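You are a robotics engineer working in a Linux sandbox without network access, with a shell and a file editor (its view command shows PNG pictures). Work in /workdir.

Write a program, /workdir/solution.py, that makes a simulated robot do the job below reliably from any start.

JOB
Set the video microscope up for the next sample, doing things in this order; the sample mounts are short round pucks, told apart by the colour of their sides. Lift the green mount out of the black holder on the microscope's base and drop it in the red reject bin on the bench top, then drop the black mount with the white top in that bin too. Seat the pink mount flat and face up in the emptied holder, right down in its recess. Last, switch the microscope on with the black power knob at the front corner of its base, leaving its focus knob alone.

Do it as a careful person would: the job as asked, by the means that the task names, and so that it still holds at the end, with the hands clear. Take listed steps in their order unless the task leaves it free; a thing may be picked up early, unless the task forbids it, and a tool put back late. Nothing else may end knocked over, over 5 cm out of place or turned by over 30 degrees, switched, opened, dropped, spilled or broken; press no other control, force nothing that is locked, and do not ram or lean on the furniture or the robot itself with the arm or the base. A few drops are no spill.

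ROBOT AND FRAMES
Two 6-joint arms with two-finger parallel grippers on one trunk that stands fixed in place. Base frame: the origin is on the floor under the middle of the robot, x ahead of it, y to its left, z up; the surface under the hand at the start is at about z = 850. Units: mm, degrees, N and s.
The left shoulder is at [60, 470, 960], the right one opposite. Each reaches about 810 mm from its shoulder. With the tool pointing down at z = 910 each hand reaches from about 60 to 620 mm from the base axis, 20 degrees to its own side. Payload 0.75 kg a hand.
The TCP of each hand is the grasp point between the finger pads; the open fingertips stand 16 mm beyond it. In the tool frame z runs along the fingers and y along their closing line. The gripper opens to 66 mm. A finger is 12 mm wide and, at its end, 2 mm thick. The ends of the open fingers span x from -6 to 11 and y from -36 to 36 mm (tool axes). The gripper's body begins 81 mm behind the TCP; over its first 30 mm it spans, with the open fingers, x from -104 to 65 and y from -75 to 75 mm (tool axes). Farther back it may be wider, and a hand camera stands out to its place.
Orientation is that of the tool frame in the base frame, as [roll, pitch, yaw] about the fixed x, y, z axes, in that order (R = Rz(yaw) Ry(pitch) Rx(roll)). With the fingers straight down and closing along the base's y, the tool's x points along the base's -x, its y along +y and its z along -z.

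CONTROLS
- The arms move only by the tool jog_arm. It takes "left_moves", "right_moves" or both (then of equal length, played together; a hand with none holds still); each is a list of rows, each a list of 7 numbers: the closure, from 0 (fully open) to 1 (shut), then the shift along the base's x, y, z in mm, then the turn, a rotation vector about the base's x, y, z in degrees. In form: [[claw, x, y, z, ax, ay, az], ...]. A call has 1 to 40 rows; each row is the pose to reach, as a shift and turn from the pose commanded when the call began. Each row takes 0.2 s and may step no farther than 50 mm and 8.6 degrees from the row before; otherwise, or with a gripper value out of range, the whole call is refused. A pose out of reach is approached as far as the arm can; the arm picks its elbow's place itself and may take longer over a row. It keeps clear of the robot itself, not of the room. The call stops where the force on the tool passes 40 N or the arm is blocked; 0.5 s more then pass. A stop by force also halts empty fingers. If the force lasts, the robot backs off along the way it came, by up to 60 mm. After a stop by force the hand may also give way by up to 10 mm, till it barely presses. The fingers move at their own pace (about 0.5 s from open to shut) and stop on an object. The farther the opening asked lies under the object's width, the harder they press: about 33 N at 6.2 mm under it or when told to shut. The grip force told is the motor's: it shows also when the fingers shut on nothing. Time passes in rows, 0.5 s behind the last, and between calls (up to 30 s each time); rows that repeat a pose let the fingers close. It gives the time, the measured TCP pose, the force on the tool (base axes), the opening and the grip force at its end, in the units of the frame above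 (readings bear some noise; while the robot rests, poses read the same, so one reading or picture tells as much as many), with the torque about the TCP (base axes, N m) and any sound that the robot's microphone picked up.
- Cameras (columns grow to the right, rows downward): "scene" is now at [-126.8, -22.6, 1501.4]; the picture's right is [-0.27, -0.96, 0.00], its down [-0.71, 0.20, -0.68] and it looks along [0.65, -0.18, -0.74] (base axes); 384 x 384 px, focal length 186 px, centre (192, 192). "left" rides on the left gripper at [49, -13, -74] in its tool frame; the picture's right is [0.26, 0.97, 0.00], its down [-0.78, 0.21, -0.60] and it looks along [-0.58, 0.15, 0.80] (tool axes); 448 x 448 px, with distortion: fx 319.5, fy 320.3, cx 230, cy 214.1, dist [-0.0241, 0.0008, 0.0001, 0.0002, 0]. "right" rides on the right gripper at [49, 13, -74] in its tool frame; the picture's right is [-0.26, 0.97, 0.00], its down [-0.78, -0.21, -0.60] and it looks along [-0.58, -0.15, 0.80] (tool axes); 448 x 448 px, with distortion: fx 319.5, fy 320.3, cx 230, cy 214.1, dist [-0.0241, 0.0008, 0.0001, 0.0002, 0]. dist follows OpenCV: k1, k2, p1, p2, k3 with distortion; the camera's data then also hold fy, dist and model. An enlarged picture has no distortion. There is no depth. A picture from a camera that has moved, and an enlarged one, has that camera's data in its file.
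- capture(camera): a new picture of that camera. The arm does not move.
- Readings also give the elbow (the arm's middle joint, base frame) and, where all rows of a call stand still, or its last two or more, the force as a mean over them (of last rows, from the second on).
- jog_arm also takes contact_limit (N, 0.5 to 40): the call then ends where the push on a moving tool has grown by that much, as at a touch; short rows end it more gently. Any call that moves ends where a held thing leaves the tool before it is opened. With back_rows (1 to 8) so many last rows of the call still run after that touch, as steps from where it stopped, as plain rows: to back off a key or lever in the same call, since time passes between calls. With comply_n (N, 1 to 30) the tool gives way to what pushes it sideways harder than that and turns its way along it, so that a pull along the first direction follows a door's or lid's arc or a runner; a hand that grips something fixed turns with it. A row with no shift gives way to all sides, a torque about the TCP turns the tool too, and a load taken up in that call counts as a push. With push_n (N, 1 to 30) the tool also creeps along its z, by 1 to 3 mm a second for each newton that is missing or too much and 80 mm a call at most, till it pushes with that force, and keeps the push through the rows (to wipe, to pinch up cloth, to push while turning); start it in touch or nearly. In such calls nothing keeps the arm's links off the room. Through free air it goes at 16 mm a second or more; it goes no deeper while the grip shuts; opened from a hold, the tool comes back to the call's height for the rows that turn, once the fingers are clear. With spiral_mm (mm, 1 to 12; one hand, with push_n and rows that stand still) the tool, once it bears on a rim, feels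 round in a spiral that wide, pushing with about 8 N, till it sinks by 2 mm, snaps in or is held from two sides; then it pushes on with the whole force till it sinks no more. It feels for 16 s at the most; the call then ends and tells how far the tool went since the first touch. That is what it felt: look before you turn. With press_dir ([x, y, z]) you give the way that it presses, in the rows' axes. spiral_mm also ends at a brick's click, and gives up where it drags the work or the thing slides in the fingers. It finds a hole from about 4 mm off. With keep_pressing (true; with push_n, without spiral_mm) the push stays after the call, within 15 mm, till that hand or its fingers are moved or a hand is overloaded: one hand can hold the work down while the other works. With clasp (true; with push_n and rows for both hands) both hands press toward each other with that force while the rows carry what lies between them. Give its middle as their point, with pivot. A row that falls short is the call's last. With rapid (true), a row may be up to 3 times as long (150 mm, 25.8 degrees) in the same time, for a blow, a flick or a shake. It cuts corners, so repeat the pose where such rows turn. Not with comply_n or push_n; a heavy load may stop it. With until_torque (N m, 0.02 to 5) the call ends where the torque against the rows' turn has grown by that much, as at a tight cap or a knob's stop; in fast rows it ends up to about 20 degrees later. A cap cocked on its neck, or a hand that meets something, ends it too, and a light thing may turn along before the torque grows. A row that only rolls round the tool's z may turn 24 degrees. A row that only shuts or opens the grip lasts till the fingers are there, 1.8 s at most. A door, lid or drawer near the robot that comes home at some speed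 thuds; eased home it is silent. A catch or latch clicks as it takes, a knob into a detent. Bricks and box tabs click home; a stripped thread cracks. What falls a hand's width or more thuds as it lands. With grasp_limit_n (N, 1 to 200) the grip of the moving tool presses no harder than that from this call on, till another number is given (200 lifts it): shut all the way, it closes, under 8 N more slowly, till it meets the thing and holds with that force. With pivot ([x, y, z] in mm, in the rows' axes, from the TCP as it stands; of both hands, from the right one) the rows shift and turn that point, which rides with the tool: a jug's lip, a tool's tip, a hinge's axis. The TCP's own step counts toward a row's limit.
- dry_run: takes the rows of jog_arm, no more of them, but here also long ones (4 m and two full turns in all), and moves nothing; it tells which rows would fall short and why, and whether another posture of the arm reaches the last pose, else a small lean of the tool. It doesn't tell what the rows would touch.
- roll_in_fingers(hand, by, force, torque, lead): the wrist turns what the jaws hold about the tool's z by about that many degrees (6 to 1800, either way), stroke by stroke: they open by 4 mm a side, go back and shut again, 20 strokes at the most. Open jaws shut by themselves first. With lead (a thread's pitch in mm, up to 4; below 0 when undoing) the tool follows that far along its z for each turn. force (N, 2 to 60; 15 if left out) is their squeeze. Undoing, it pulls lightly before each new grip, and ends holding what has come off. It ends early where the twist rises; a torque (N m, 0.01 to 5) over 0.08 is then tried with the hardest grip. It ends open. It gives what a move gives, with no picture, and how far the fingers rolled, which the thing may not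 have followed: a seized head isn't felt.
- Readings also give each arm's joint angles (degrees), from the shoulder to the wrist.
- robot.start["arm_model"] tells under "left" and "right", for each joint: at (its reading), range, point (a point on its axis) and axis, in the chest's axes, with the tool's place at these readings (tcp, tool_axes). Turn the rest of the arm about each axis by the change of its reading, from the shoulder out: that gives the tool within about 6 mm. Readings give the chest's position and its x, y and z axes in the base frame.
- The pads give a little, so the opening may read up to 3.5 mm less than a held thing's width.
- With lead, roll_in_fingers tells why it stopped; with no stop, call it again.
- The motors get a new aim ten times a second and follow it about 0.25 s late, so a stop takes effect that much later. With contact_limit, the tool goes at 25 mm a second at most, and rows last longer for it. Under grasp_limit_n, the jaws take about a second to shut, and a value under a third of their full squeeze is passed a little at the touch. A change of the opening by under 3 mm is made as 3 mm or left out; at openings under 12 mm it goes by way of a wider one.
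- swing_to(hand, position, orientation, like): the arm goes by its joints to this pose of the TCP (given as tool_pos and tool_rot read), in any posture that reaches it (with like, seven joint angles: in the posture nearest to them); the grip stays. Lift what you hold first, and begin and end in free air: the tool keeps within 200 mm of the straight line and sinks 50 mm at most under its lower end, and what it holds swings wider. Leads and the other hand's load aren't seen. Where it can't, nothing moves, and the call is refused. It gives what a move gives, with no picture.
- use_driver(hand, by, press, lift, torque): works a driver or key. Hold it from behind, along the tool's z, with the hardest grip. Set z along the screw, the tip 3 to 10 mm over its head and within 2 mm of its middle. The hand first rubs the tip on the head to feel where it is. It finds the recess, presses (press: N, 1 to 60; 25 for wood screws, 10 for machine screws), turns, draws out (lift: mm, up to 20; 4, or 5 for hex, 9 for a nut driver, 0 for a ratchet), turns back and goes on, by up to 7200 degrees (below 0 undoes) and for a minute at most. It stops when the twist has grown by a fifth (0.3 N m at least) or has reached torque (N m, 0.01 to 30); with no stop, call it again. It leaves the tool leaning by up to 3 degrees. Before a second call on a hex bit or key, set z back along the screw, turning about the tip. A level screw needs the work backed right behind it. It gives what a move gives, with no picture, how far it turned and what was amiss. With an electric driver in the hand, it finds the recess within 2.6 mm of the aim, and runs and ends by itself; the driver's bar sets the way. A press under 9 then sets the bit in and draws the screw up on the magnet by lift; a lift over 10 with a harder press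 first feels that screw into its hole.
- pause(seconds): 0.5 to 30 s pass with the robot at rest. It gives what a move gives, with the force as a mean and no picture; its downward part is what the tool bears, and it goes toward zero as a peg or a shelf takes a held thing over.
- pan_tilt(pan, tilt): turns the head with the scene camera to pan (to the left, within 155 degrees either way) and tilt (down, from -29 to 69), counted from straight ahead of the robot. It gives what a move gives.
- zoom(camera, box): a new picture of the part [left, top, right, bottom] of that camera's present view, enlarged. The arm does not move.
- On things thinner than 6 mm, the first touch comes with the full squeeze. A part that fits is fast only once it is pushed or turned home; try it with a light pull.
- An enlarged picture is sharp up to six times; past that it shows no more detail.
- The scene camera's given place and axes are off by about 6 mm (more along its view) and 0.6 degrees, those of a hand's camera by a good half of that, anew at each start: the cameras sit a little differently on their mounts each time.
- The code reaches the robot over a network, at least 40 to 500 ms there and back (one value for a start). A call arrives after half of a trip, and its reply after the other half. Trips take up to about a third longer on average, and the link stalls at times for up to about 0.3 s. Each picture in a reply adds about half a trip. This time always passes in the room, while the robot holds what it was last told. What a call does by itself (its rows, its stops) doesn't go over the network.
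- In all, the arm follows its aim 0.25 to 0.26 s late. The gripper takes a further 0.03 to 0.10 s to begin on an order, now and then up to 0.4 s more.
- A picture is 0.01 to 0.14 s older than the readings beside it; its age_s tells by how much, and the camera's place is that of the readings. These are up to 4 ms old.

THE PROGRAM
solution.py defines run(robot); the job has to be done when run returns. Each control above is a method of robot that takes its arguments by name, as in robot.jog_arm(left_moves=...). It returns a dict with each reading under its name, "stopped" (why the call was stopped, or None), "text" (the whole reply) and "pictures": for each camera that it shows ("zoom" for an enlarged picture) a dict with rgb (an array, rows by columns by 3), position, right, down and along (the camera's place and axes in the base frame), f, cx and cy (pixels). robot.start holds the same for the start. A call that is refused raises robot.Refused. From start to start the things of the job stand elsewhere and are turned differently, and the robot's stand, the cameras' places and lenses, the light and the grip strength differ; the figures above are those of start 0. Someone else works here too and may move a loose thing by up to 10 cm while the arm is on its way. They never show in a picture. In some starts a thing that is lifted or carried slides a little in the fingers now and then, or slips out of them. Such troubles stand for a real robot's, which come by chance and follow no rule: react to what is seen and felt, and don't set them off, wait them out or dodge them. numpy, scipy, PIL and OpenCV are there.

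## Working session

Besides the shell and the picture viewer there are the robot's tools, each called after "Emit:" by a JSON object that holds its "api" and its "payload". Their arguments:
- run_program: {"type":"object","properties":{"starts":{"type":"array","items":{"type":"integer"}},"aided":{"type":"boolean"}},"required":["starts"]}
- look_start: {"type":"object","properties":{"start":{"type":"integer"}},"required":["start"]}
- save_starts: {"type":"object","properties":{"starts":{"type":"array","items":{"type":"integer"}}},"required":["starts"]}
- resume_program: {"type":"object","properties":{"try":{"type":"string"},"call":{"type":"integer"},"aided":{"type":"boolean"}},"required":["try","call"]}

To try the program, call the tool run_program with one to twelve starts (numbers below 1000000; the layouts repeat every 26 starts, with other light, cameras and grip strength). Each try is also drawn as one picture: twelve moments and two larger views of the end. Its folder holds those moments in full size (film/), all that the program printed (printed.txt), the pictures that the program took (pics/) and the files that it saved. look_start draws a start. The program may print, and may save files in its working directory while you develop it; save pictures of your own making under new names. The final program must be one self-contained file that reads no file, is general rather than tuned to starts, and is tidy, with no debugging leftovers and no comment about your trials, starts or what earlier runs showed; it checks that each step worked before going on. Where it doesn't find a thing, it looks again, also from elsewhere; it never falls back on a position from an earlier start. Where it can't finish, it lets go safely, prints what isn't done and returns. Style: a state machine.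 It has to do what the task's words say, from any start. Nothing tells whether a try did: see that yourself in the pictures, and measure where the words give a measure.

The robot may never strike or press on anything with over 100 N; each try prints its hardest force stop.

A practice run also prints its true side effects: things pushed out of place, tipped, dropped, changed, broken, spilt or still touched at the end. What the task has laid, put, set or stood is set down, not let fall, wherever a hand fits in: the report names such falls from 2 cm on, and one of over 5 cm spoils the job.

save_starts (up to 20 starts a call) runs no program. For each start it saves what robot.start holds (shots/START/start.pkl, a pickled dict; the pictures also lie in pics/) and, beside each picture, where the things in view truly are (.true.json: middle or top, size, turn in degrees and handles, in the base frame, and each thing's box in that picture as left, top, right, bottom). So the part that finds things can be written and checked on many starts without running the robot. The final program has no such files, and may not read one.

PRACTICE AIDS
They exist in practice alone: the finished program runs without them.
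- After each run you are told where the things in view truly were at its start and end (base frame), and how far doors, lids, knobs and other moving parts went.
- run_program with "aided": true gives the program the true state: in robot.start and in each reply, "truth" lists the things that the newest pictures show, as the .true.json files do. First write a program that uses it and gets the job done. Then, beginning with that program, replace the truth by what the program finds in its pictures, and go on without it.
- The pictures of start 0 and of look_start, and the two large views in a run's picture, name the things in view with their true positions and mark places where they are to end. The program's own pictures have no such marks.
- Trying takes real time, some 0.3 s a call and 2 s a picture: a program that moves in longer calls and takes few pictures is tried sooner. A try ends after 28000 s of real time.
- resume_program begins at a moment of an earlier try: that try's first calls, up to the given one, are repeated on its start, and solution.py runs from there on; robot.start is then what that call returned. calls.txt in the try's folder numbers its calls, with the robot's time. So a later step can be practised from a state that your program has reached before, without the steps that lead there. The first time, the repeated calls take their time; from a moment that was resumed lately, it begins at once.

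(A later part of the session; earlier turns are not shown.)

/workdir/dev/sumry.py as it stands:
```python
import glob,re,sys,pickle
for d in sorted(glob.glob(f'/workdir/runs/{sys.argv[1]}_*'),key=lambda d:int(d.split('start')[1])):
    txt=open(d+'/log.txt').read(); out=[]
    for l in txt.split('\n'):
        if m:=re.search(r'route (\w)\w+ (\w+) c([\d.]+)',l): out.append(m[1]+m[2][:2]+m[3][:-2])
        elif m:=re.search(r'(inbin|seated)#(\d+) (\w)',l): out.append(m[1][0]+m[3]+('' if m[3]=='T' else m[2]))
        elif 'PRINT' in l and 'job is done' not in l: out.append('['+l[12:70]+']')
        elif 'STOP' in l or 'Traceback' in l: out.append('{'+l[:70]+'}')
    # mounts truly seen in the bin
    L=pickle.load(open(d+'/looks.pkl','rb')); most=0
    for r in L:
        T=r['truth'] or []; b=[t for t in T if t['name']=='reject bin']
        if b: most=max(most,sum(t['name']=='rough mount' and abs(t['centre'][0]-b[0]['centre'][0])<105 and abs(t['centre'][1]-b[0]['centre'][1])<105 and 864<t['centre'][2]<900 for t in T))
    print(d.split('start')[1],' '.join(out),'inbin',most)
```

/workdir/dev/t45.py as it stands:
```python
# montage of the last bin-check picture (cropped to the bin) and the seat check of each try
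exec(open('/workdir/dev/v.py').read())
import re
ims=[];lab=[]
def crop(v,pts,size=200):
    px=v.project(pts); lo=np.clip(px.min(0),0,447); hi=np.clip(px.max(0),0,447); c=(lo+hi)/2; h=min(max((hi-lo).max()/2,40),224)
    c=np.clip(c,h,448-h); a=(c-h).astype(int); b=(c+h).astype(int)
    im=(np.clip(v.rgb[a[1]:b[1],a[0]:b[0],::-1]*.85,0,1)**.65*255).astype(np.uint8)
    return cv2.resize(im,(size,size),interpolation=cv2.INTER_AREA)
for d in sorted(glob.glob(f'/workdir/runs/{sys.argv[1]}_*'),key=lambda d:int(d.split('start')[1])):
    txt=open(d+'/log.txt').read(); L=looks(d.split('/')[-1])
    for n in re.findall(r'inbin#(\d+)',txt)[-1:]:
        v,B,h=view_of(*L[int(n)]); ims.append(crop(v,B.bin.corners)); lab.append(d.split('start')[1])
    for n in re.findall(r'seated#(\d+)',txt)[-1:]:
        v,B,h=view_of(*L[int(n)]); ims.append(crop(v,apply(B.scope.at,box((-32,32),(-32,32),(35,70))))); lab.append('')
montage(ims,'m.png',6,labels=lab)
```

Emit:
{"api": "run_program", "payload": {"starts": [112,113,114,115,116,117,118,119,120,121,122,135]}}

```text
start 112: the program ran to its end; ended at 411 s after 203 calls; force stops 0; side effects: none; picture: runs/025_start112/film.png
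truly, at the start (base frame, mm): rough mount middle [640.0, 130.0, 904.0], turned 0.0 degrees; micrograph bench reject bin top [520.0, -230.0, 853.0], turned 90.0 degrees; rough mount middle [407.0, -58.0, 863.0], turned -176.0 degrees; polished mount middle [390.0, -136.0, 863.0], turned -11.0 degrees; video microscope stage top [640.0, 130.0, 891.0], turned -90.0 degrees; video microscope power switch middle [540.0, 200.0, 896.0], turned to 0.0 degrees (shut 0.0, open 90.0); video microscope capture button middle [540.0, -40.0, 892.0], slid to -0.0 (shut 0.0, open 5.0); reject bin middle [530.0, -230.0, 900.0], turned 90.0 degrees; polisher speed dial middle [505.0, 455.0, 951.0], turned to 0.0 degrees (shut 0.0, open 120.0); housing dryer heat dial middle [520.0, -365.0, 951.0], turned to 0.0 degrees (shut 0.0, open 120.0); video microscope focus dial middle [640.0, 10.0, 896.0], turned to 0.0 degrees (shut 0.0, open 120.0)
truly, at the end (base frame, mm): rough mount middle [517.0, -230.0, 866.0], turned 8.0 degrees; polished mount middle [640.0, 129.0, 904.0], turned -40.0 degrees; video microscope stage top [640.0, 130.0, 891.0], turned -90.0 degrees; video microscope power switch middle [540.0, 200.0, 896.0], turned to 90.0 degrees (shut 0.0, open 90.0); polisher speed dial middle [505.0, 455.0, 951.0], turned to 0.0 degrees (shut 0.0, open 120.0); housing dryer heat dial middle [520.0, -365.0, 951.0], turned to 0.0 degrees (shut 0.0, open 120.0); housing dryer lid middle [640.0, -500.0, 991.0], turned to -0.0 degrees (shut 0.0, open 85.0); polished mount middle [430.0, 300.0, 863.0], turned 0.0 degrees; polisher wheel middle [670.0, 580.0, 949.0], turned to 0.0 degrees (shut 0.0, open 360.0)
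truly, parts that move: video microscope power switch turns from 0 (shut) to 90 (open) degrees: 0 at the start, 0 to 90 on the way, 90 at the end; video microscope capture button slides from 0 (shut) to 5 (open) mm: -0 at the start, -0 to -0 on the way, -0 at the end; polisher speed dial turns from 0 (shut) to 120 (open) degrees: 0 at the start, 0 to 0 on the way, 0 at the end; housing dryer heat dial turns from 0 (shut) to 120 (open) degrees: 0 at the start, 0 to 0 on the way, 0 at the end; video microscope focus dial turns from 0 (shut) to 120 (open) degrees: 0 at the start, 0 to 0 on the way, 0 at the end; polisher wheel turns from 0 (shut) to 360 (open) degrees: 0 at the start, 0 to 0 on the way, 0 at the end; housing dryer lid turns from 0 (shut) to 85 (open) degrees: -0 at the start, -0 to -0 on the way, -0 at the end; micrograph bench left drawer slides from 0 (shut) to 340 (open) mm: 0 at the start, 0 to 0 on the way, 0 at the end
The job is done.

start 113: the program ran to its end; ended at 316 s after 186 calls; force stops 0; side effects: none; picture: runs/025_start113/film.png
truly, at the start (base frame, mm): rough mount middle [590.0, -20.0, 904.0], turned 0.0 degrees; micrograph bench reject bin top [387.0, -349.0, 853.0], turned 100.0 degrees; rough mount middle [351.0, -93.0, 863.0], turned -33.0 degrees; polished mount middle [377.0, -187.0, 863.0], turned 146.0 degrees; video microscope stage top [590.0, -20.0, 891.0], turned -90.0 degrees; video microscope power switch middle [490.0, 50.0, 896.0], turned to 0.0 degrees (shut 0.0, open 90.0); polished mount middle [380.0, 150.0, 863.0], turned 0.0 degrees; video microscope capture button middle [490.0, -190.0, 892.0], slid to -0.0 (shut 0.0, open 5.0); reject bin middle [397.0, -347.0, 900.0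], turned 100.0 degrees; polisher speed dial middle [455.0, 305.0, 951.0], turned to 0.0 degrees (shut 0.0, open 120.0); video microscope focus dial middle [590.0, -140.0, 896.0], turned to 0.0 degrees (shut 0.0, open 120.0); housing dryer heat dial middle [470.0, -515.0, 951.0], turned to 0.0 degrees (shut 0.0, open 120.0)
truly, at the end (base frame, mm): rough mount middle [391.0, -332.0, 866.0], turned -101.0 degrees; rough mount middle [346.0, -355.0, 872.0], turned -69.0 degrees; polished mount middle [588.0, -22.0, 904.0], turned -163.0 degrees; video microscope stage top [590.0, -20.0, 891.0], turned -90.0 degrees; video microscope power switch middle [490.0, 50.0, 896.0], turned to 90.0 degrees (shut 0.0, open 90.0); housing dryer heat dial middle [470.0, -515.0, 951.0], turned to 0.0 degrees (shut 0.0, open 120.0); housing dryer lid middle [590.0, -650.0, 991.0], turned to -0.0 degrees (shut 0.0, open 85.0); reject bin middle [397.0, -347.0, 900.0], turned 100.0 degrees; polisher speed dial middle [455.0, 305.0, 951.0], turned to 0.0 degrees (shut 0.0, open 120.0); polisher wheel middle [620.0, 430.0, 949.0], turned to 0.0 degrees (shut 0.0, open 360.0)
truly, parts that move: video microscope power switch turns from 0 (shut) to 90 (open) degrees: 0 at the start, 0 to 90 on the way, 90 at the end; video microscope capture button slides from 0 (shut) to 5 (open) mm: -0 at the start, -0 to -0 on the way, -0 at the end; polisher speed dial turns from 0 (shut) to 120 (open) degrees: 0 at the start, 0 to 0 on the way, 0 at the end; video microscope focus dial turns from 0 (shut) to 120 (open) degrees: 0 at the start, 0 to 0 on the way, 0 at the end; housing dryer heat dial turns from 0 (shut) to 120 (open) degrees: 0 at the start, 0 to 0 on the way, 0 at the end;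 polisher wheel turns from 0 (shut) to 360 (open) degrees: 0 at the start, 0 to 0 on the way, 0 at the end; housing dryer lid turns from 0 (shut) to 85 (open) degrees: -0 at the start, -0 to -0 on the way, -0 at the end; micrograph bench left drawer slides from 0 (shut) to 340 (open) mm: 0 at the start, 0 to 0 on the way, 0 at the end
PICK: the black mount slipped out of the fingers
The job is done.

start 114: the program ran to its end; ended at 312 s after 204 calls; force stops 0; side effects: none; picture: runs/025_start114/film.png
truly, at the start (base frame, mm): rough mount middle [690.0, 180.0, 904.0], turned 0.0 degrees; rough mount middle [431.0, 122.0, 863.0], turned -64.0 degrees; polished mount middle [501.0, 11.0, 863.0], turned 171.0 degrees; video microscope stage top [690.0, 180.0, 891.0], turned -90.0 degrees; video microscope power switch middle [590.0, 250.0, 896.0], turned to 0.0 degrees (shut 0.0, open 90.0); polished mount middle [480.0, 350.0, 863.0], turned 0.0 degrees; housing dryer heat dial middle [570.0, -315.0, 951.0], turned to 0.0 degrees (shut 0.0, open 120.0); housing dryer lid middle [690.0, -450.0, 991.0], turned to -0.0 degrees (shut 0.0, open 85.0); polisher speed dial middle [555.0, 505.0, 951.0], turned to 0.0 degrees (shut 0.0, open 120.0)
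truly, at the end (base frame, mm): polished mount middle [689.0, 181.0, 904.0], turned 176.0 degrees; video microscope stage top [690.0, 180.0, 891.0], turned -90.0 degrees; video microscope power switch middle [590.0, 250.0, 896.0], turned to 90.0 degrees (shut 0.0, open 90.0); polisher speed dial middle [555.0, 505.0, 951.0], turned to 0.0 degrees (shut 0.0, open 120.0); polished mount middle [480.0, 350.0, 863.0], turned 0.0 degrees; housing dryer heat dial middle [570.0, -315.0, 951.0], turned to 0.0 degrees (shut 0.0, open 120.0)
truly, parts that move: video microscope power switch turns from 0 (shut) to 90 (open) degrees: 0 at the start, 0 to 90 on the way, 90 at the end; housing dryer heat dial turns from 0 (shut) to 120 (open) degrees: 0 at the start, 0 to 0 on the way, 0 at the end; housing dryer lid turns from 0 (shut) to 85 (open) degrees: -0 at the start, -0 to -0 on the way, -0 at the end; polisher speed dial turns from 0 (shut) to 120 (open) degrees: 0 at the start, 0 to 0 on the way, 0 at the end; video microscope capture button slides from 0 (shut) to 5 (open) mm: -0 at the start, -0 to -0 on the way, -0 at the end; video microscope focus dial turns from 0 (shut) to 120 (open) degrees: 0 at the start, 0 to 0 on the way, 0 at the end; micrograph bench left drawer slides from 0 (shut) to 340 (open) mm: 0 at the start, 0 to 0 on the way, 0 at the end; polisher wheel turns from 0 (shut) to 360 (open) degrees: 0 at the start, 0 to 0 on the way, 0 at the end
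The job is done.

start 115: the program ran to its end; ended at 405 s after 223 calls; force stops 0; side effects: none; picture: runs/025_start115/film.png
truly, at the start (base frame, mm): rough mount middle [740.0, 230.0, 904.0], turned 0.0 degrees; rough mount middle [522.0, 179.0, 863.0], turned -83.0 degrees; polished mount middle [477.0, -68.0, 863.0], turned -111.0 degrees; video microscope stage top [740.0, 230.0, 891.0], turned -90.0 degrees; video microscope power switch middle [640.0, 300.0, 896.0], turned to 0.0 degrees (shut 0.0, open 90.0); polished mount middle [530.0, 400.0, 863.0], turned 0.0 degrees; video microscope capture button middle [640.0, 60.0, 892.0], slid to -0.0 (shut 0.0, open 5.0)
truly, at the end (base frame, mm): polished mount middle [738.0, 229.0, 904.0], turned -81.0 degrees; video microscope stage top [740.0, 230.0, 891.0], turned -90.0 degrees; video microscope power switch middle [640.0, 300.0, 896.0], turned to 90.0 degrees (shut 0.0, open 90.0); polished mount middle [530.0, 400.0, 863.0], turned 0.0 degrees
truly, parts that move: video microscope power switch turns from 0 (shut) to 90 (open) degrees: 0 at the start, 0 to 90 on the way, 90 at the end; video microscope capture button slides from 0 (shut) to 5 (open) mm: -0 at the start, -0 to -0 on the way, -0 at the end; polisher speed dial turns from 0 (shut) to 120 (open) degrees: 0 at the start, 0 to 0 on the way, 0 at the end; video microscope focus dial turns from 0 (shut) to 120 (open) degrees: 0 at the start, 0 to 0 on the way, 0 at the end; micrograph bench left drawer slides from 0 (shut) to 340 (open) mm: 0 at the start, 0 to 0 on the way, 0 at the end; housing dryer heat dial turns from 0 (shut) to 120 (open) degrees: 0 at the start, 0 to 0 on the way, 0 at the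 end; housing dryer lid turns from 0 (shut) to 85 (open) degrees: -0 at the start, -0 to -0 on the way, -0 at the end; polisher wheel turns from 0 (shut) to 360 (open) degrees: 0 at the start, 0 to 0 on the way, 0 at the end
The job is done.

start 116: the program ran to its end; ended at 534 s after 263 calls; force stops 0; side effects: none; picture: runs/025_start116/film.png
truly, at the start (base frame, mm): rough mount middle [690.0, 180.0, 904.0], turned 0.0 degrees; rough mount middle [415.0, 165.0, 863.0], turned -141.0 degrees; polished mount middle [483.0, -42.0, 863.0], turned 23.0 degrees; video microscope stage top [690.0, 180.0, 891.0], turned -90.0 degrees; video microscope power switch middle [590.0, 250.0, 896.0], turned to 0.0 degrees (shut 0.0, open 90.0); polished mount middle [480.0, 350.0, 863.0], turned 0.0 degrees; housing dryer heat dial middle [570.0, -315.0, 951.0], turned to 0.0 degrees (shut 0.0, open 120.0); housing dryer lid middle [690.0, -450.0, 991.0], turned to -0.0 degrees (shut 0.0, open 85.0); polisher speed dial middle [555.0, 505.0, 951.0], turned to 0.0 degrees (shut 0.0, open 120.0)
truly, at the end (base frame, mm): polished mount middle [690.0, 180.0, 904.0], turned 38.0 degrees; video microscope stage top [690.0, 180.0, 891.0], turned -90.0 degrees; video microscope power switch middle [590.0, 250.0, 896.0], turned to 90.0 degrees (shut 0.0, open 90.0); polisher speed dial middle [555.0, 505.0, 951.0], turned to 0.0 degrees (shut 0.0, open 120.0); polished mount middle [480.0, 350.0, 863.0], turned 0.0 degrees; housing dryer heat dial middle [570.0, -315.0, 951.0], turned to 0.0 degrees (shut 0.0, open 120.0)
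truly, parts that move: video microscope power switch turns from 0 (shut) to 90 (open) degrees: 0 at the start, 0 to 90 on the way, 90 at the end; housing dryer heat dial turns from 0 (shut) to 120 (open) degrees: 0 at the start, 0 to 0 on the way, 0 at the end; housing dryer lid turns from 0 (shut) to 85 (open) degrees: -0 at the start, -0 to -0 on the way, -0 at the end; polisher speed dial turns from 0 (shut) to 120 (open) degrees: 0 at the start, 0 to 0 on the way, 0 at the end; video microscope capture button slides from 0 (shut) to 5 (open) mm: -0 at the start, -0 to -0 on the way, -0 at the end; video microscope focus dial turns from 0 (shut) to 120 (open) degrees: 0 at the start, 0 to 0 on the way, 0 at the end; micrograph bench left drawer slides from 0 (shut) to 340 (open) mm: 0 at the start, 0 to 0 on the way, 0 at the end; polisher wheel turns from 0 (shut) to 360 (open) degrees: 0 at the start, 0 to 0 on the way, 0 at the end
DROP: the black mount slipped out of the fingers
The job is done.

start 117: the program ran to its end; ended at 279 s after 158 calls; force stops 0; side effects: none; picture: runs/025_start117/film.png
truly, at the start (base frame, mm): rough mount middle [590.0, 30.0, 904.0], turned 0.0 degrees; rough mount middle [338.0, -97.0, 863.0], turned -159.0 degrees; polished mount middle [324.0, -171.0, 863.0], turned -180.0 degrees; video microscope stage top [590.0, 30.0, 891.0], turned -90.0 degrees; video microscope capture button middle [490.0, -140.0, 892.0], slid to -0.0 (shut 0.0, open 5.0); polisher speed dial middle [455.0, 355.0, 951.0], turned to 0.0 degrees (shut 0.0, open 120.0); reject bin middle [498.0, -297.0, 900.0], turned -69.0 degrees; video microscope focus dial middle [590.0, -90.0, 896.0], turned to 0.0 degrees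 (shut 0.0, open 120.0); polisher wheel middle [620.0, 480.0, 949.0], turned to 0.0 degrees (shut 0.0, open 360.0); housing dryer heat dial middle [470.0, -465.0, 951.0], turned to 0.0 degrees (shut 0.0, open 120.0); polished mount middle [380.0, 200.0, 863.0], turned 0.0 degrees
truly, at the end (base frame, mm): rough mount middle [482.0, -303.0, 866.0], turned 12.0 degrees; polished mount middle [589.0, 31.0, 904.0], turned -94.0 degrees; video microscope stage top [590.0, 30.0, 891.0], turned -90.0 degrees; video microscope power switch middle [490.0, 100.0, 896.0], turned to 90.0 degrees (shut 0.0, open 90.0); housing dryer heat dial middle [470.0, -465.0, 951.0], turned to 0.0 degrees (shut 0.0, open 120.0); polisher speed dial middle [455.0, 355.0, 951.0], turned to 0.0 degrees (shut 0.0, open 120.0); housing dryer lid middle [590.0, -600.0, 991.0], turned to -0.0 degrees (shut 0.0, open 85.0); polisher wheel middle [620.0, 480.0, 949.0], turned to 0.0 degrees (shut 0.0, open 360.0)
truly, parts that move: video microscope capture button slides from 0 (shut) to 5 (open) mm: -0 at the start, -0 to -0 on the way, -0 at the end; polisher speed dial turns from 0 (shut) to 120 (open) degrees: 0 at the start, 0 to 0 on the way, 0 at the end; video microscope focus dial turns from 0 (shut) to 120 (open) degrees: 0 at the start, 0 to 0 on the way, 0 at the end; polisher wheel turns from 0 (shut) to 360 (open) degrees: 0 at the start, 0 to 0 on the way, 0 at the end; housing dryer heat dial turns from 0 (shut) to 120 (open) degrees: 0 at the start, 0 to 0 on the way, 0 at the end; housing dryer lid turns from 0 (shut) to 85 (open) degrees: -0 at the start, -0 to -0 on the way, -0 at the end; video microscope power switch turns from 0 (shut) to 90 (open) degrees: 0 at the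 start, 0 to 90 on the way, 90 at the end; micrograph bench left drawer slides from 0 (shut) to 340 (open) mm: 0 at the start, 0 to 0 on the way, 0 at the end
The job is done.

start 118: the program ran to its end; ended at 354 s after 203 calls; force stops 0; side effects: none; picture: runs/025_start118/film.png
truly, at the start (base frame, mm): rough mount middle [640.0, 130.0, 904.0], turned 0.0 degrees; micrograph bench reject bin top [514.0, -205.0, 853.0], turned 87.0 degrees; rough mount middle [403.0, -2.0, 863.0], turned -133.0 degrees; polished mount middle [448.0, -89.0, 863.0], turned -155.0 degrees; video microscope stage top [640.0, 130.0, 891.0], turned -90.0 degrees; video microscope power switch middle [540.0, 200.0, 896.0], turned to 0.0 degrees (shut 0.0, open 90.0); polished mount middle [430.0, 300.0, 863.0], turned 0.0 degrees; reject bin middle [524.0, -206.0, 900.0], turned 87.0 degrees; video microscope capture button middle [540.0, -40.0, 892.0], slid to -0.0 (shut 0.0, open 5.0); polisher speed dial middle [505.0, 455.0, 951.0], turned to 0.0 degrees (shut 0.0, open 120.0); housing dryer heat dial middle [520.0, -365.0, 951.0], turned to 0.0 degrees (shut 0.0, open 120.0); video microscope focus dial middle [640.0, 10.0, 896.0], turned to 0.0 degrees (shut 0.0, open 120.0)
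truly, at the end (base frame, mm): polished mount middle [640.0, 132.0, 904.0], turned 177.0 degrees; video microscope stage top [640.0, 130.0, 891.0], turned -90.0 degrees; video microscope power switch middle [540.0, 200.0, 896.0], turned to 90.0 degrees (shut 0.0, open 90.0); polisher speed dial middle [505.0, 455.0, 951.0], turned to 0.0 degrees (shut 0.0, open 120.0); housing dryer heat dial middle [520.0, -365.0, 951.0], turned to 0.0 degrees (shut 0.0, open 120.0); housing dryer lid middle [640.0, -500.0, 991.0], turned to -0.0 degrees (shut 0.0, open 85.0); polished mount middle [430.0, 300.0, 863.0], turned 0.0 degrees; polisher wheel middle [670.0, 580.0, 949.0], turned to 0.0 degrees (shut 0.0, open 360.0)
truly, parts that move: video microscope power switch turns from 0 (shut) to 90 (open) degrees: 0 at the start, 0 to 90 on the way, 90 at the end; video microscope capture button slides from 0 (shut) to 5 (open) mm: -0 at the start, -0 to -0 on the way, -0 at the end; polisher speed dial turns from 0 (shut) to 120 (open) degrees: 0 at the start, 0 to 0 on the way, 0 at the end; housing dryer heat dial turns from 0 (shut) to 120 (open) degrees: 0 at the start, 0 to 0 on the way, 0 at the end; video microscope focus dial turns from 0 (shut) to 120 (open) degrees: 0 at the start, 0 to 0 on the way, 0 at the end; polisher wheel turns from 0 (shut) to 360 (open) degrees: 0 at the start, 0 to 0 on the way, 0 at the end; housing dryer lid turns from 0 (shut) to 85 (open) degrees: -0 at the start, -0 to -0 on the way, -0 at the end; micrograph bench left drawer slides from 0 (shut) to 340 (open) mm: 0 at the start, 0 to 0 on the way, 0 at the end
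The job is done.

start 119: the program ran to its end; ended at 293 s after 170 calls; force stops 0; side effects: none; picture: runs/025_start119/film.png
truly, at the start (base frame, mm): rough mount middle [640.0, -20.0, 904.0], turned 0.0 degrees; micrograph bench reject bin top [589.0, -376.0, 853.0], turned -100.0 degrees; rough mount middle [365.0, -53.0, 863.0], turned -131.0 degrees; polished mount middle [352.0, -195.0, 863.0], turned 153.0 degrees; video microscope stage top [640.0, -20.0, 891.0], turned -90.0 degrees; polisher speed dial middle [505.0, 305.0, 951.0], turned to 0.0 degrees (shut 0.0, open 120.0); video microscope capture button middle [540.0, -190.0, 892.0], slid to -0.0 (shut 0.0, open 5.0); polisher wheel middle [670.0, 430.0, 949.0], turned to 0.0 degrees (shut 0.0, open 360.0); polished mount middle [430.0, 150.0, 863.0], turned 0.0 degrees
truly, at the end (base frame, mm): rough mount middle [540.0, -366.0, 866.0], turned -71.0 degrees; micrograph bench reject bin top [589.0, -376.0, 853.0], turned -100.0 degrees; rough mount middle [594.0, -378.0, 866.0], turned 167.0 degrees; polished mount middle [637.0, -21.0, 904.0], turned -146.0 degrees; video microscope stage top [640.0, -20.0, 891.0], turned -90.0 degrees; video microscope power switch middle [540.0, 50.0, 896.0], turned to 90.0 degrees (shut 0.0, open 90.0); housing dryer heat dial middle [520.0, -515.0, 951.0], turned to 0.0 degrees (shut 0.0, open 120.0); polisher speed dial middle [505.0, 305.0, 951.0], turned to 0.0 degrees (shut 0.0, open 120.0); housing dryer lid middle [640.0, -650.0, 991.0], turned to -0.0 degrees (shut 0.0, open 85.0)
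truly, parts that move: polisher speed dial turns from 0 (shut) to 120 (open) degrees: 0 at the start, 0 to 0 on the way, 0 at the end; video microscope capture button slides from 0 (shut) to 5 (open) mm: -0 at the start, -0 to -0 on the way, -0 at the end; polisher wheel turns from 0 (shut) to 360 (open) degrees: 0 at the start, 0 to 0 on the way, 0 at the end; housing dryer heat dial turns from 0 (shut) to 120 (open) degrees: 0 at the start, 0 to 0 on the way, 0 at the end; housing dryer lid turns from 0 (shut) to 85 (open) degrees: -0 at the start, -0 to -0 on the way, -0 at the end; video microscope power switch turns from 0 (shut) to 90 (open) degrees: 0 at the start, 0 to 90 on the way, 90 at the end; micrograph bench left drawer slides from 0 (shut) to 340 (open) mm: 0 at the start, 0 to 0 on the way, 0 at the end; video microscope focus dial turns from 0 (shut) to 120 (open) degrees: 0 at the start, 0 to 0 on the way, 0 at the end
The job is done.

start 120: the program ran to its end; ended at 335 s after 179 calls; force stops 0; side effects: none; picture: runs/025_start120/film.png
truly, at the start (base frame, mm): rough mount middle [590.0, 30.0, 904.0], turned 0.0 degrees; micrograph bench reject bin top [470.0, -330.0, 853.0], turned 90.0 degrees; rough mount middle [414.0, -24.0, 863.0], turned 103.0 degrees; polished mount middle [333.0, -223.0, 863.0], turned 143.0 degrees; video microscope stage top [590.0, 30.0, 891.0], turned -90.0 degrees; video microscope power switch middle [490.0, 100.0, 896.0], turned to 0.0 degrees (shut 0.0, open 90.0); video microscope capture button middle [490.0, -140.0, 892.0], slid to -0.0 (shut 0.0, open 5.0); polisher speed dial middle [455.0, 355.0, 951.0], turned to 0.0 degrees (shut 0.0, open 120.0); reject bin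 middle [480.0, -330.0, 900.0], turned 90.0 degrees; video microscope focus dial middle [590.0, -90.0, 896.0], turned to 0.0 degrees (shut 0.0, open 120.0); polisher wheel middle [620.0, 480.0, 949.0], turned to 0.0 degrees (shut 0.0, open 360.0); polished mount middle [380.0, 200.0, 863.0], turned 0.0 degrees; housing dryer heat dial middle [470.0, -465.0, 951.0], turned to 0.0 degrees (shut 0.0, open 120.0)
truly, at the end (base frame, mm): micrograph bench reject bin top [470.0, -330.0, 853.0], turned 90.0 degrees; rough mount middle [514.0, -329.0, 866.0], turned 75.0 degrees; polished mount middle [587.0, 28.0, 904.0], turned -150.0 degrees; video microscope stage top [590.0, 30.0, 891.0], turned -90.0 degrees; video microscope power switch middle [490.0, 100.0, 896.0], turned to 90.0 degrees (shut 0.0, open 90.0); housing dryer heat dial middle [470.0, -465.0, 951.0], turned to 0.0 degrees (shut 0.0, open 120.0); polisher speed dial middle [455.0, 355.0, 951.0], turned to 0.0 degrees (shut 0.0, open 120.0); housing dryer lid middle [590.0, -600.0, 991.0], turned to -0.0 degrees (shut 0.0, open 85.0); polisher wheel middle [620.0, 480.0, 949.0], turned to 0.0 degrees (shut 0.0, open 360.0); reject bin middle [480.0, -330.0, 900.0], turned 90.0 degrees
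truly, parts that move: video microscope power switch turns from 0 (shut) to 90 (open) degrees: 0 at the start, 0 to 90 on the way, 90 at the end; video microscope capture button slides from 0 (shut) to 5 (open) mm: -0 at the start, -0 to -0 on the way, -0 at the end; polisher speed dial turns from 0 (shut) to 120 (open) degrees: 0 at the start, 0 to 0 on the way, 0 at the end; video microscope focus dial turns from 0 (shut) to 120 (open) degrees: 0 at the start, 0 to 0 on the way, 0 at the end; polisher wheel turns from 0 (shut) to 360 (open) degrees: 0 at the start, 0 to 0 on the way, 0 at the end; housing dryer heat dial turns from 0 (shut) to 120 (open) degrees: 0 at the start, 0 to 0 on the way, 0 at the end; housing dryer lid turns from 0 (shut) to 85 (open) degrees: -0 at the start, -0 to -0 on the way, -0 at the end; micrograph bench left drawer slides from 0 (shut) to 340 (open) mm: 0 at the start, 0 to 0 on the way, 0 at the end
The job is done.

start 121: the program ran to its end; ended at 291 s after 176 calls; force stops 0; side effects: none; picture: runs/025_start121/film.png
truly, at the start (base frame, mm): rough mount middle [590.0, 280.0, 904.0], turned 0.0 degrees; rough mount middle [370.0, 151.0, 863.0], turned 141.0 degrees; polished mount middle [315.0, -70.0, 863.0], turned -175.0 degrees; video microscope stage top [590.0, 280.0, 891.0], turned -90.0 degrees; video microscope power switch middle [490.0, 350.0, 896.0], turned to 0.0 degrees (shut 0.0, open 90.0); polished mount middle [380.0, 450.0, 863.0], turned 0.0 degrees; housing dryer lid middle [590.0, -350.0, 991.0], turned to -0.0 degrees (shut 0.0, open 85.0); polisher speed dial middle [455.0, 605.0, 951.0], turned to 0.0 degrees (shut 0.0, open 120.0); housing dryer heat dial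 middle [470.0, -215.0, 951.0], turned to 0.0 degrees (shut 0.0, open 120.0); video microscope focus dial middle [590.0, 160.0, 896.0], turned to 0.0 degrees (shut 0.0, open 120.0)
truly, at the end (base frame, mm): polished mount middle [590.0, 279.0, 904.0], turned -133.0 degrees; video microscope stage top [590.0, 280.0, 891.0], turned -90.0 degrees; video microscope power switch middle [490.0, 350.0, 896.0], turned to 90.0 degrees (shut 0.0, open 90.0); polisher speed dial middle [455.0, 605.0, 951.0], turned to 0.0 degrees (shut 0.0, open 120.0); polished mount middle [380.0, 450.0, 863.0], turned 0.0 degrees; housing dryer lid middle [590.0, -350.0, 991.0], turned to -0.0 degrees (shut 0.0, open 85.0); polisher wheel middle [620.0, 730.0, 949.0], turned to 0.0 degrees (shut 0.0, open 360.0)
truly, parts that move: video microscope power switch turns from 0 (shut) to 90 (open) degrees: 0 at the start, 0 to 90 on the way, 90 at the end; housing dryer lid turns from 0 (shut) to 85 (open) degrees: -0 at the start, -0 to -0 on the way, -0 at the end; polisher speed dial turns from 0 (shut) to 120 (open) degrees: 0 at the start, 0 to 0 on the way, 0 at the end; housing dryer heat dial turns from 0 (shut) to 120 (open) degrees: 0 at the start, 0 to 0 on the way, 0 at the end; video microscope focus dial turns from 0 (shut) to 120 (open) degrees: 0 at the start, 0 to 0 on the way, 0 at the end; polisher wheel turns from 0 (shut) to 360 (open) degrees: 0 at the start, 0 to 0 on the way, 0 at the end; video microscope capture button slides from 0 (shut) to 5 (open) mm: -0 at the start, -0 to -0 on the way, -0 at the end; micrograph bench left drawer slides from 0 (shut) to 340 (open) mm: 0 at the start, 0 to 0 on the way, 0 at the end
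PICK: the black mount is no longer there
The job is done.

start 122: the program ran to its end; ended at 269 s after 158 calls; force stops 0; side effects: none; picture: runs/025_start122/film.png
truly, at the start (base frame, mm): rough mount middle [590.0, -20.0, 904.0], turned 0.0 degrees; micrograph bench reject bin top [504.0, -345.0, 853.0], turned 106.0 degrees; rough mount middle [371.0, -208.0, 863.0], turned -160.0 degrees; polished mount middle [307.0, -261.0, 863.0], turned 49.0 degrees; video microscope stage top [590.0, -20.0, 891.0], turned -90.0 degrees; polisher speed dial middle [455.0, 305.0, 951.0], turned to 0.0 degrees (shut 0.0, open 120.0); video microscope capture button middle [490.0, -190.0, 892.0], slid to -0.0 (shut 0.0, open 5.0); reject bin middle [514.0, -342.0, 900.0], turned 106.0 degrees; video microscope focus dial middle [590.0, -140.0, 896.0], turned to 0.0 degrees (shut 0.0, open 120.0); polisher wheel middle [620.0, 430.0, 949.0], turned to 0.0 degrees (shut 0.0, open 360.0); housing dryer heat dial middle [470.0, -515.0, 951.0], turned to 0.0 degrees (shut 0.0, open 120.0); polished mount middle [380.0, 150.0, 863.0], turned 0.0 degrees
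truly, at the end (base frame, mm): rough mount middle [513.0, -340.0, 872.0], turned -75.0 degrees; micrograph bench reject bin top [504.0, -345.0, 853.0], turned 106.0 degrees; rough mount middle [455.0, -358.0, 866.0], turned 175.0 degrees; polished mount middle [588.0, -17.0, 904.0], turned 125.0 degrees; video microscope stage top [590.0, -20.0, 891.0], turned -90.0 degrees; video microscope power switch middle [490.0, 50.0, 896.0], turned to 90.0 degrees (shut 0.0, open 90.0); housing dryer heat dial middle [470.0, -515.0, 951.0], turned to 0.0 degrees (shut 0.0, open 120.0); housing dryer lid middle [590.0, -650.0, 991.0], turned to -0.0 degrees (shut 0.0, open 85.0); polisher speed dial middle [455.0, 305.0, 951.0], turned to 0.0 degrees (shut 0.0, open 120.0); reject bin middle [514.0, -342.0, 900.0], turned 106.0 degrees; polisher wheel middle [620.0, 430.0, 949.0], turned to 0.0 degrees (shut 0.0, open 360.0)
truly, parts that move: polisher speed dial turns from 0 (shut) to 120 (open) degrees: 0 at the start, 0 to 0 on the way, 0 at the end; video microscope capture button slides from 0 (shut) to 5 (open) mm: -0 at the start, -0 to -0 on the way, -0 at the end; video microscope focus dial turns from 0 (shut) to 120 (open) degrees: 0 at the start, 0 to 0 on the way, 0 at the end; polisher wheel turns from 0 (shut) to 360 (open) degrees: 0 at the start, 0 to 0 on the way, 0 at the end; housing dryer heat dial turns from 0 (shut) to 120 (open) degrees: 0 at the start, 0 to 0 on the way, 0 at the end; housing dryer lid turns from 0 (shut) to 85 (open) degrees: -0 at the start, -0 to -0 on the way, -0 at the end; video microscope power switch turns from 0 (shut) to 90 (open) degrees: 0 at the start, 0 to 90 on the way, 90 at the end; micrograph bench left drawer slides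 from 0 (shut) to 340 (open) mm: 0 at the start, 0 to 0 on the way, 0 at the end
The job is done.

start 135: the program ran to its end; ended at 380 s after 227 calls; force stops 0; side effects: none; picture: runs/025_start135/film.png
truly, at the start (base frame, mm): rough mount middle [690.0, 180.0, 904.0], turned 0.0 degrees; micrograph bench reject bin top [539.0, -185.0, 853.0], turned -70.0 degrees; rough mount middle [467.0, 51.0, 863.0], turned 150.0 degrees; polished mount middle [502.0, -13.0, 863.0], turned 57.0 degrees; video microscope stage top [690.0, 180.0, 891.0], turned -90.0 degrees; video microscope power switch middle [590.0, 250.0, 896.0], turned to 0.0 degrees (shut 0.0, open 90.0); polished mount middle [480.0, 350.0, 863.0], turned 0.0 degrees; housing dryer heat dial middle [570.0, -315.0, 951.0], turned to 0.0 degrees (shut 0.0, open 120.0); video microscope capture button middle [590.0, 10.0, 892.0], slid to -0.0 (shut 0.0, open 5.0); housing dryer lid middle [690.0, -450.0, 991.0], turned to -0.0 degrees (shut 0.0, open 85.0); polisher speed dial middle [555.0, 505.0, 951.0], turned to 0.0 degrees (shut 0.0, open 120.0)
truly, at the end (base frame, mm): rough mount middle [524.0, -185.0, 866.0], turned 20.0 degrees; micrograph bench reject bin top [539.0, -185.0, 853.0], turned -70.0 degrees; rough mount middle [573.0, -166.0, 872.0], turned 100.0 degrees; polished mount middle [689.0, 179.0, 904.0], turned 80.0 degrees; video microscope stage top [690.0, 180.0, 891.0], turned -90.0 degrees; video microscope power switch middle [590.0, 250.0, 896.0], turned to 90.0 degrees (shut 0.0, open 90.0); polisher speed dial middle [555.0, 505.0, 951.0], turned to 0.0 degrees (shut 0.0, open 120.0); housing dryer heat dial middle [570.0, -315.0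, 951.0], turned to 0.0 degrees (shut 0.0, open 120.0); polished mount middle [480.0, 350.0, 863.0], turned 0.0 degrees; housing dryer lid middle [690.0, -450.0, 991.0], turned to -0.0 degrees (shut 0.0, open 85.0)
truly, parts that move: video microscope power switch turns from 0 (shut) to 90 (open) degrees: 0 at the start, 0 to 90 on the way, 90 at the end; housing dryer heat dial turns from 0 (shut) to 120 (open) degrees: 0 at the start, 0 to 0 on the way, 0 at the end; video microscope capture button slides from 0 (shut) to 5 (open) mm: -0 at the start, -0 to -0 on the way, -0 at the end; housing dryer lid turns from 0 (shut) to 85 (open) degrees: -0 at the start, -0 to -0 on the way, -0 at the end; polisher speed dial turns from 0 (shut) to 120 (open) degrees: 0 at the start, 0 to 0 on the way, 0 at the end; video microscope focus dial turns from 0 (shut) to 120 (open) degrees: 0 at the start, 0 to 0 on the way, 0 at the end; micrograph bench left drawer slides from 0 (shut) to 340 (open) mm: 0 at the start, 0 to 0 on the way, 0 at the end; polisher wheel turns from 0 (shut) to 360 (open) degrees: 0 at the start, 0 to 0 on the way, 0 at the end
DROP: the green mount slipped out of the fingers
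The job is done.
```

```bash
cd /workdir/dev; python3 sumry.py 025; python3 t45.py 025; for s in 116 135 113; do echo == $s; sed 's/dq \[[^]]*\]//' ../runs/025_start$s/log.txt | cut -c1-135 | grep -B7 -A24 "PRINT.*slipped" | grep -v "  open "; done
```

```text
112 lbe16 rbi6 iT rbi6 iT lho11 sT inbin 0
113 rbi10 iT rbi6 {  148   STOP jog_arm stopped in row 6 (right hand): the held thing lef} [PICK: the black mount slipped out of the fingers] rbi6 iT rho12 sT inbin 0
114 lbe18 rbi7 iT rbi12 rbi14 iT lho11 sT inbin 0
115 lbe24 rbi12 iT lbe17 rbi12 iT lho13 sT inbin 0
116 lbe18 rbi7 iT rbi12 {  237   STOP jog_arm stopped in row 6 (right hand): the held thing lef} [DROP: the black mount slipped out of the fingers] lbe14 rbi9 iT lho11 sT inbin 0
117 rbi12 iT rbi5 iT lho12 sT inbin 0
118 lbe17 rbi7 iT rbi5 iT lho14 sT inbin 0
119 rbi13 iT rbi5 iT rho14 sT inbin 0
120 rbi12 iT rbi5 iT rho14 sF158 sT inbin 0
121 lbi13 iT lbi8 [PICK: the black mount is no longer there] lbi8 iT lho10 sT inbin 0
122 rbi9 iT rbi6 iT rho12 sT inbin 0
135 lbe22 rbi10 {  151   STOP jog_arm stopped in row 9 (right hand): the held thing lef} [DROP: the green mount slipped out of the fingers] rbi6 iT rbi9 iT lho12 sT inbin 0
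== 116
  230   mv r 16mm -> [406.7 157.1 889.3] az37 t60 err [0.6 1.5 1.9]  F [0, 0, -9] w35.8
  232   mv r 29mm -> [398.4 152.9 916.4] az37 t60 err [-0.7  2.5  4. ]  F [10, 26, -7] w35.8
  232 == CARRY call 117 step 1 real 360
  233   look#119 r anch True corr [ 0.2  0.   0.6 -0.  -0.3 -0.1] held 0.87 [ 9.2 -0.2  8.8] tilt 1.0 at [-282.9  -19.1   54.6]
  233 == DROP call 119 step 1 real 364
  237   STOP jog_arm stopped in row 6 (right hand): the held thing left the tool; the commanded pose is now the measured one
  237   mv r 51mm -> [398.  154.4 967.6] az37 t61 err [-0.6  1.5  0.6]  F [-2, -6, -1] w0.0
  237 PRINT DROP: the black mount slipped out of the fingers
  237 == RECOVER call 120 step 1 real 369
  244 == LOOK call 124 step 1 real 378
  250   mv r 754mm -> [ 291.  -559.7 1182.5] az-20 t1 err [1.  0.3 2.5]  F [-9, 5, -14] w48.1
  250    bin#126 [ 575.5 -184.5  850. ] 0
  250    bin#129 [ 575.3 -184.3  850. ] 0
  250    scan scope [684.2 173.6 850. ] ['pink [477.4 -48.7 862.6] z1.000', 'blue [469.9 339.  862.6] z1.000', 'black [412.  236.6 863.
  250 == PLAN call 129 step 1 real 402
  250 == PICK call 130 step 1 real 425
  250    route left bench c14.5 az-18 t15 58.0 [412.8 236.4 872.9]
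  281   mv l 399mm -> [390.9 243.7 960. ] az-17 t15 err [0.3 0.3 0.1]  F [-11, 10, -2] w57.9
  282   look#134 l anch True corr [-0.7 -0.1  1.3 -0.1 -0.   0. ] 
  282    bin#135 [ 575.5 -184.5  850. ] 0
  282    mount#135 blue blue [473.8 343.9 862.3] z1.000
  282    mount#135 black black [410.2 237.3 862.4] z-1.000
  288   mv l 62mm -> [404.2 238.1 901.5] az-18 t15 err [ 0.7 -1.1  0.3]  F [1, -2, 7] w57.9
  290   look#138 l anch True corr [-1.   0.7 -1.1  0.3 -0.1  0.1] 
  290    mount#138 black black [409.4 236.9 861.9] z-1.000
  295   mv l 29mm -> [410.7 239.3 872. ] az-18 t15 err [0.4 2.7 0.1]  F [-4, 1, 2] w57.9
  296   mv l 4mm -> [410.5 234.9 872. ] az-17 t15 err [ 0.2 -1.7  0.2]  F [-6, 6, 2] w57.9
  298   look#142 l anch True corr [-0.2 -1.1 -0.9 -0.5 -0.2  0.2] 
  298    mount#142 black black [408.4 236.6 861.2] z-1.000
== 135
  145   mv r 36mm -> [420.6 122.6 915.9] az26 t60 err [3.5 0.3 4.3]  F [8, 18, -8] w35.8
  145 == CARRY call 87 step 0 real 247
  146   look#89 r anch True corr [-0.3 -0.1  0.4  0.1  0.   0.1] held 0.91 [ 7.9 -0.1  8.7] tilt 0.3 at [-252.5  -45.8   55.1]
  146 == DROP call 89 step 0 real 250
  148   mv r 25mm -> [419.9 124.4 941.6] az26 t60 err [-0.4  1.9  0.3]  F [1, 0, -10] w35.8
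  151   STOP jog_arm stopped in row 9 (right hand): the held thing left the tool; the commanded pose is now the measured one
  151   mv r 154mm -> [485.3  -6.4 991.2] az12 t60 err [-11.  195.5 -24. ]  F [0, 2, 0] w0.0
  151 PRINT DROP: the green mount slipped out of the fingers
  151 == RECOVER call 91 step 0 real 259
  157 == LOOK call 95 step 0 real 266
  162   mv r 619mm -> [ 290.5 -562.8 1179.1] az-20 t0 err [ 0.5 -2.8 -0.9]  F [-10, 4, -13] w48.2
  162    bin#97 [ 514.2 -197.2  850. ] -160
  162    bin#100 [ 514.1 -197.2  850. ] -160
  162    scan scope [676.2 167.9 850. ] ['black [453.1  39.9 861.8] z1.000', 'pink [488. -22. 863.] z1.000', 'blue [465.1 337.5 862.8] 
  162 == PLAN call 100 step 0 real 280
  162 == PICK call 100 step 0 real 281
  162    route right bin c6.2 az25 t15 58.0 [413.4 -66.2 872.9]
  174   mv r 547mm -> [393.  -75.7 953.8] az25 t14 err [ 0.8  0.3 -6. ]  F [-12, -16, -3] w58.3
  175   look#104 r anch True corr [ 0.4  0.5  0.3  0.4 -0.1  0. ] 
  175    mount#105 pink pink [489.3 -26.2 862.9] z1.000
  175    mount#105 green green [412.5 -69.1 862.3] z-1.000
  180   mv r 53mm -> [405.9 -69.6 903.7] az25 t15 err [-0.3  2.5  2.7]  F [2, 2, 6] w58.3
  181   mv r 5mm -> [405.9 -72.2 899.7] az25 t15 err [-0.3 -0.1 -1.3]  F [2, 3, 6] w58.3
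  183   look#109 r anch True corr [ 0.2  0.  -1.1  0.1 -0.  -0. ] 
  183    mount#109 green green [412.5 -69.1 861.1] z-1.000
  186   mv r 28mm -> [414.5 -69.7 871.7] az25 t15 err [ 1.1 -0.9  0.7]  F [-11, -12, 1] w58.3
  187   look#112 r anch True corr [ 0.5  0.7  0.   0.  -0.1 -0.1] 
  187    mount#112 green green [412.4 -68.8 860.9] z-1.000
== 113
  141   mv r 2mm -> [ 337.2 -103.4  872.2] az53 t15 err [ 0.6  0.2 -0.2]  F [3, 2, 7] w57.6
  142   look#79 r anch True corr [ 0.1 -0.3 -0.9 -0.1  0.  -0.1] 
  142    mount#79 black black [ 336.6 -104.1  862. ] z1.000
  146   mv r 15mm -> [ 337.6 -102.5  886.4] az53 t15 err [1.1 1.1 1. ]  F [-1, 1, -10] w35.9
  148   STOP jog_arm stopped in row 6 (right hand): the held thing left the tool; the commanded pose is now the measured one
  148   mv r 29mm -> [ 335.6 -104.1  915.7] az53 t15 err [0.7 1.6 0.7]  F [1, 2, 0] w0.0
  148 PRINT PICK: the black mount slipped out of the fingers
  148 == RECOVER call 82 step 1 real 240
  154 == LOOK call 86 step 1 real 246
  159   mv r 528mm -> [ 289.7 -559.8 1177.9] az-20 t0 err [-0.3  0.2 -2.1]  F [-11, 6, -14] w48.0
  159    bin#88 [ 381.1 -357.3  850. ] 10
  159    bin#91 [ 381.  -357.3  850. ] 10
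  159    scan scope [575.5 -31.3 850. ] ['pink [ 361.4 -197.1  863. ] z1.000', 'blue [366.5 139.7 863. ] z1.000', 'black [ 349.9 -105.9
  159 == PLAN call 91 step 1 real 255
  159 == PICK call 91 step 1 real 256
  159    route right bin c6.0 az51 t15 58.0 [ 350.4 -105.3  872.9]
  168   mv r 491mm -> [ 336.8 -123.9  959.5] az52 t15 err [ 0.9 -0.4 -0.4]  F [-7, -10, -2] w58.0
  169   look#95 r anch True corr [-0.   0.5 -0.1  0.3 -0.1  0. ] 
  169    bin#96 [ 380.5 -356.9  850. ] 10
  169    mount#96 black black [ 349.9 -107.8  863. ] z1.000
  172   mv r 60mm -> [ 343.6 -114.1  900.3] az52 t14 err [-2.1 -0.9 -1.6]  F [0, 1, 7] w58.0
  173   mv r 6mm -> [ 346.8 -110.6  903.3] az51 t16 err [1.1 2.5 1.3]  F [4, 3, -7] w58.0
  174   mv r 4mm -> [ 344.7 -114.   901.8] az52 t15 err [-1.  -0.8 -0.2]  F [-10, -10, 0] w58.0
  175   look#101 r anch True corr [ 0.7  0.1 -0.5 -0.  -0.1 -0. ] 
  175    mount#101 black black [ 349.7 -107.5  862.7] z1.000
  178   mv r 32mm -> [ 349.4 -109.1  870.9] az52 t14 err [-1.1 -2.5 -1.7]  F [0, 1, 6] w58.0
  179   mv r 4mm -> [ 350.8 -106.3  872.6] az51 t15 err [0.4 0.3 0. ]  F [-9, -13, 1] w58.0
  180   look#105 r anch True corr [ 0.8  0.2 -0.3  0.  -0.1  0. ] 
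```

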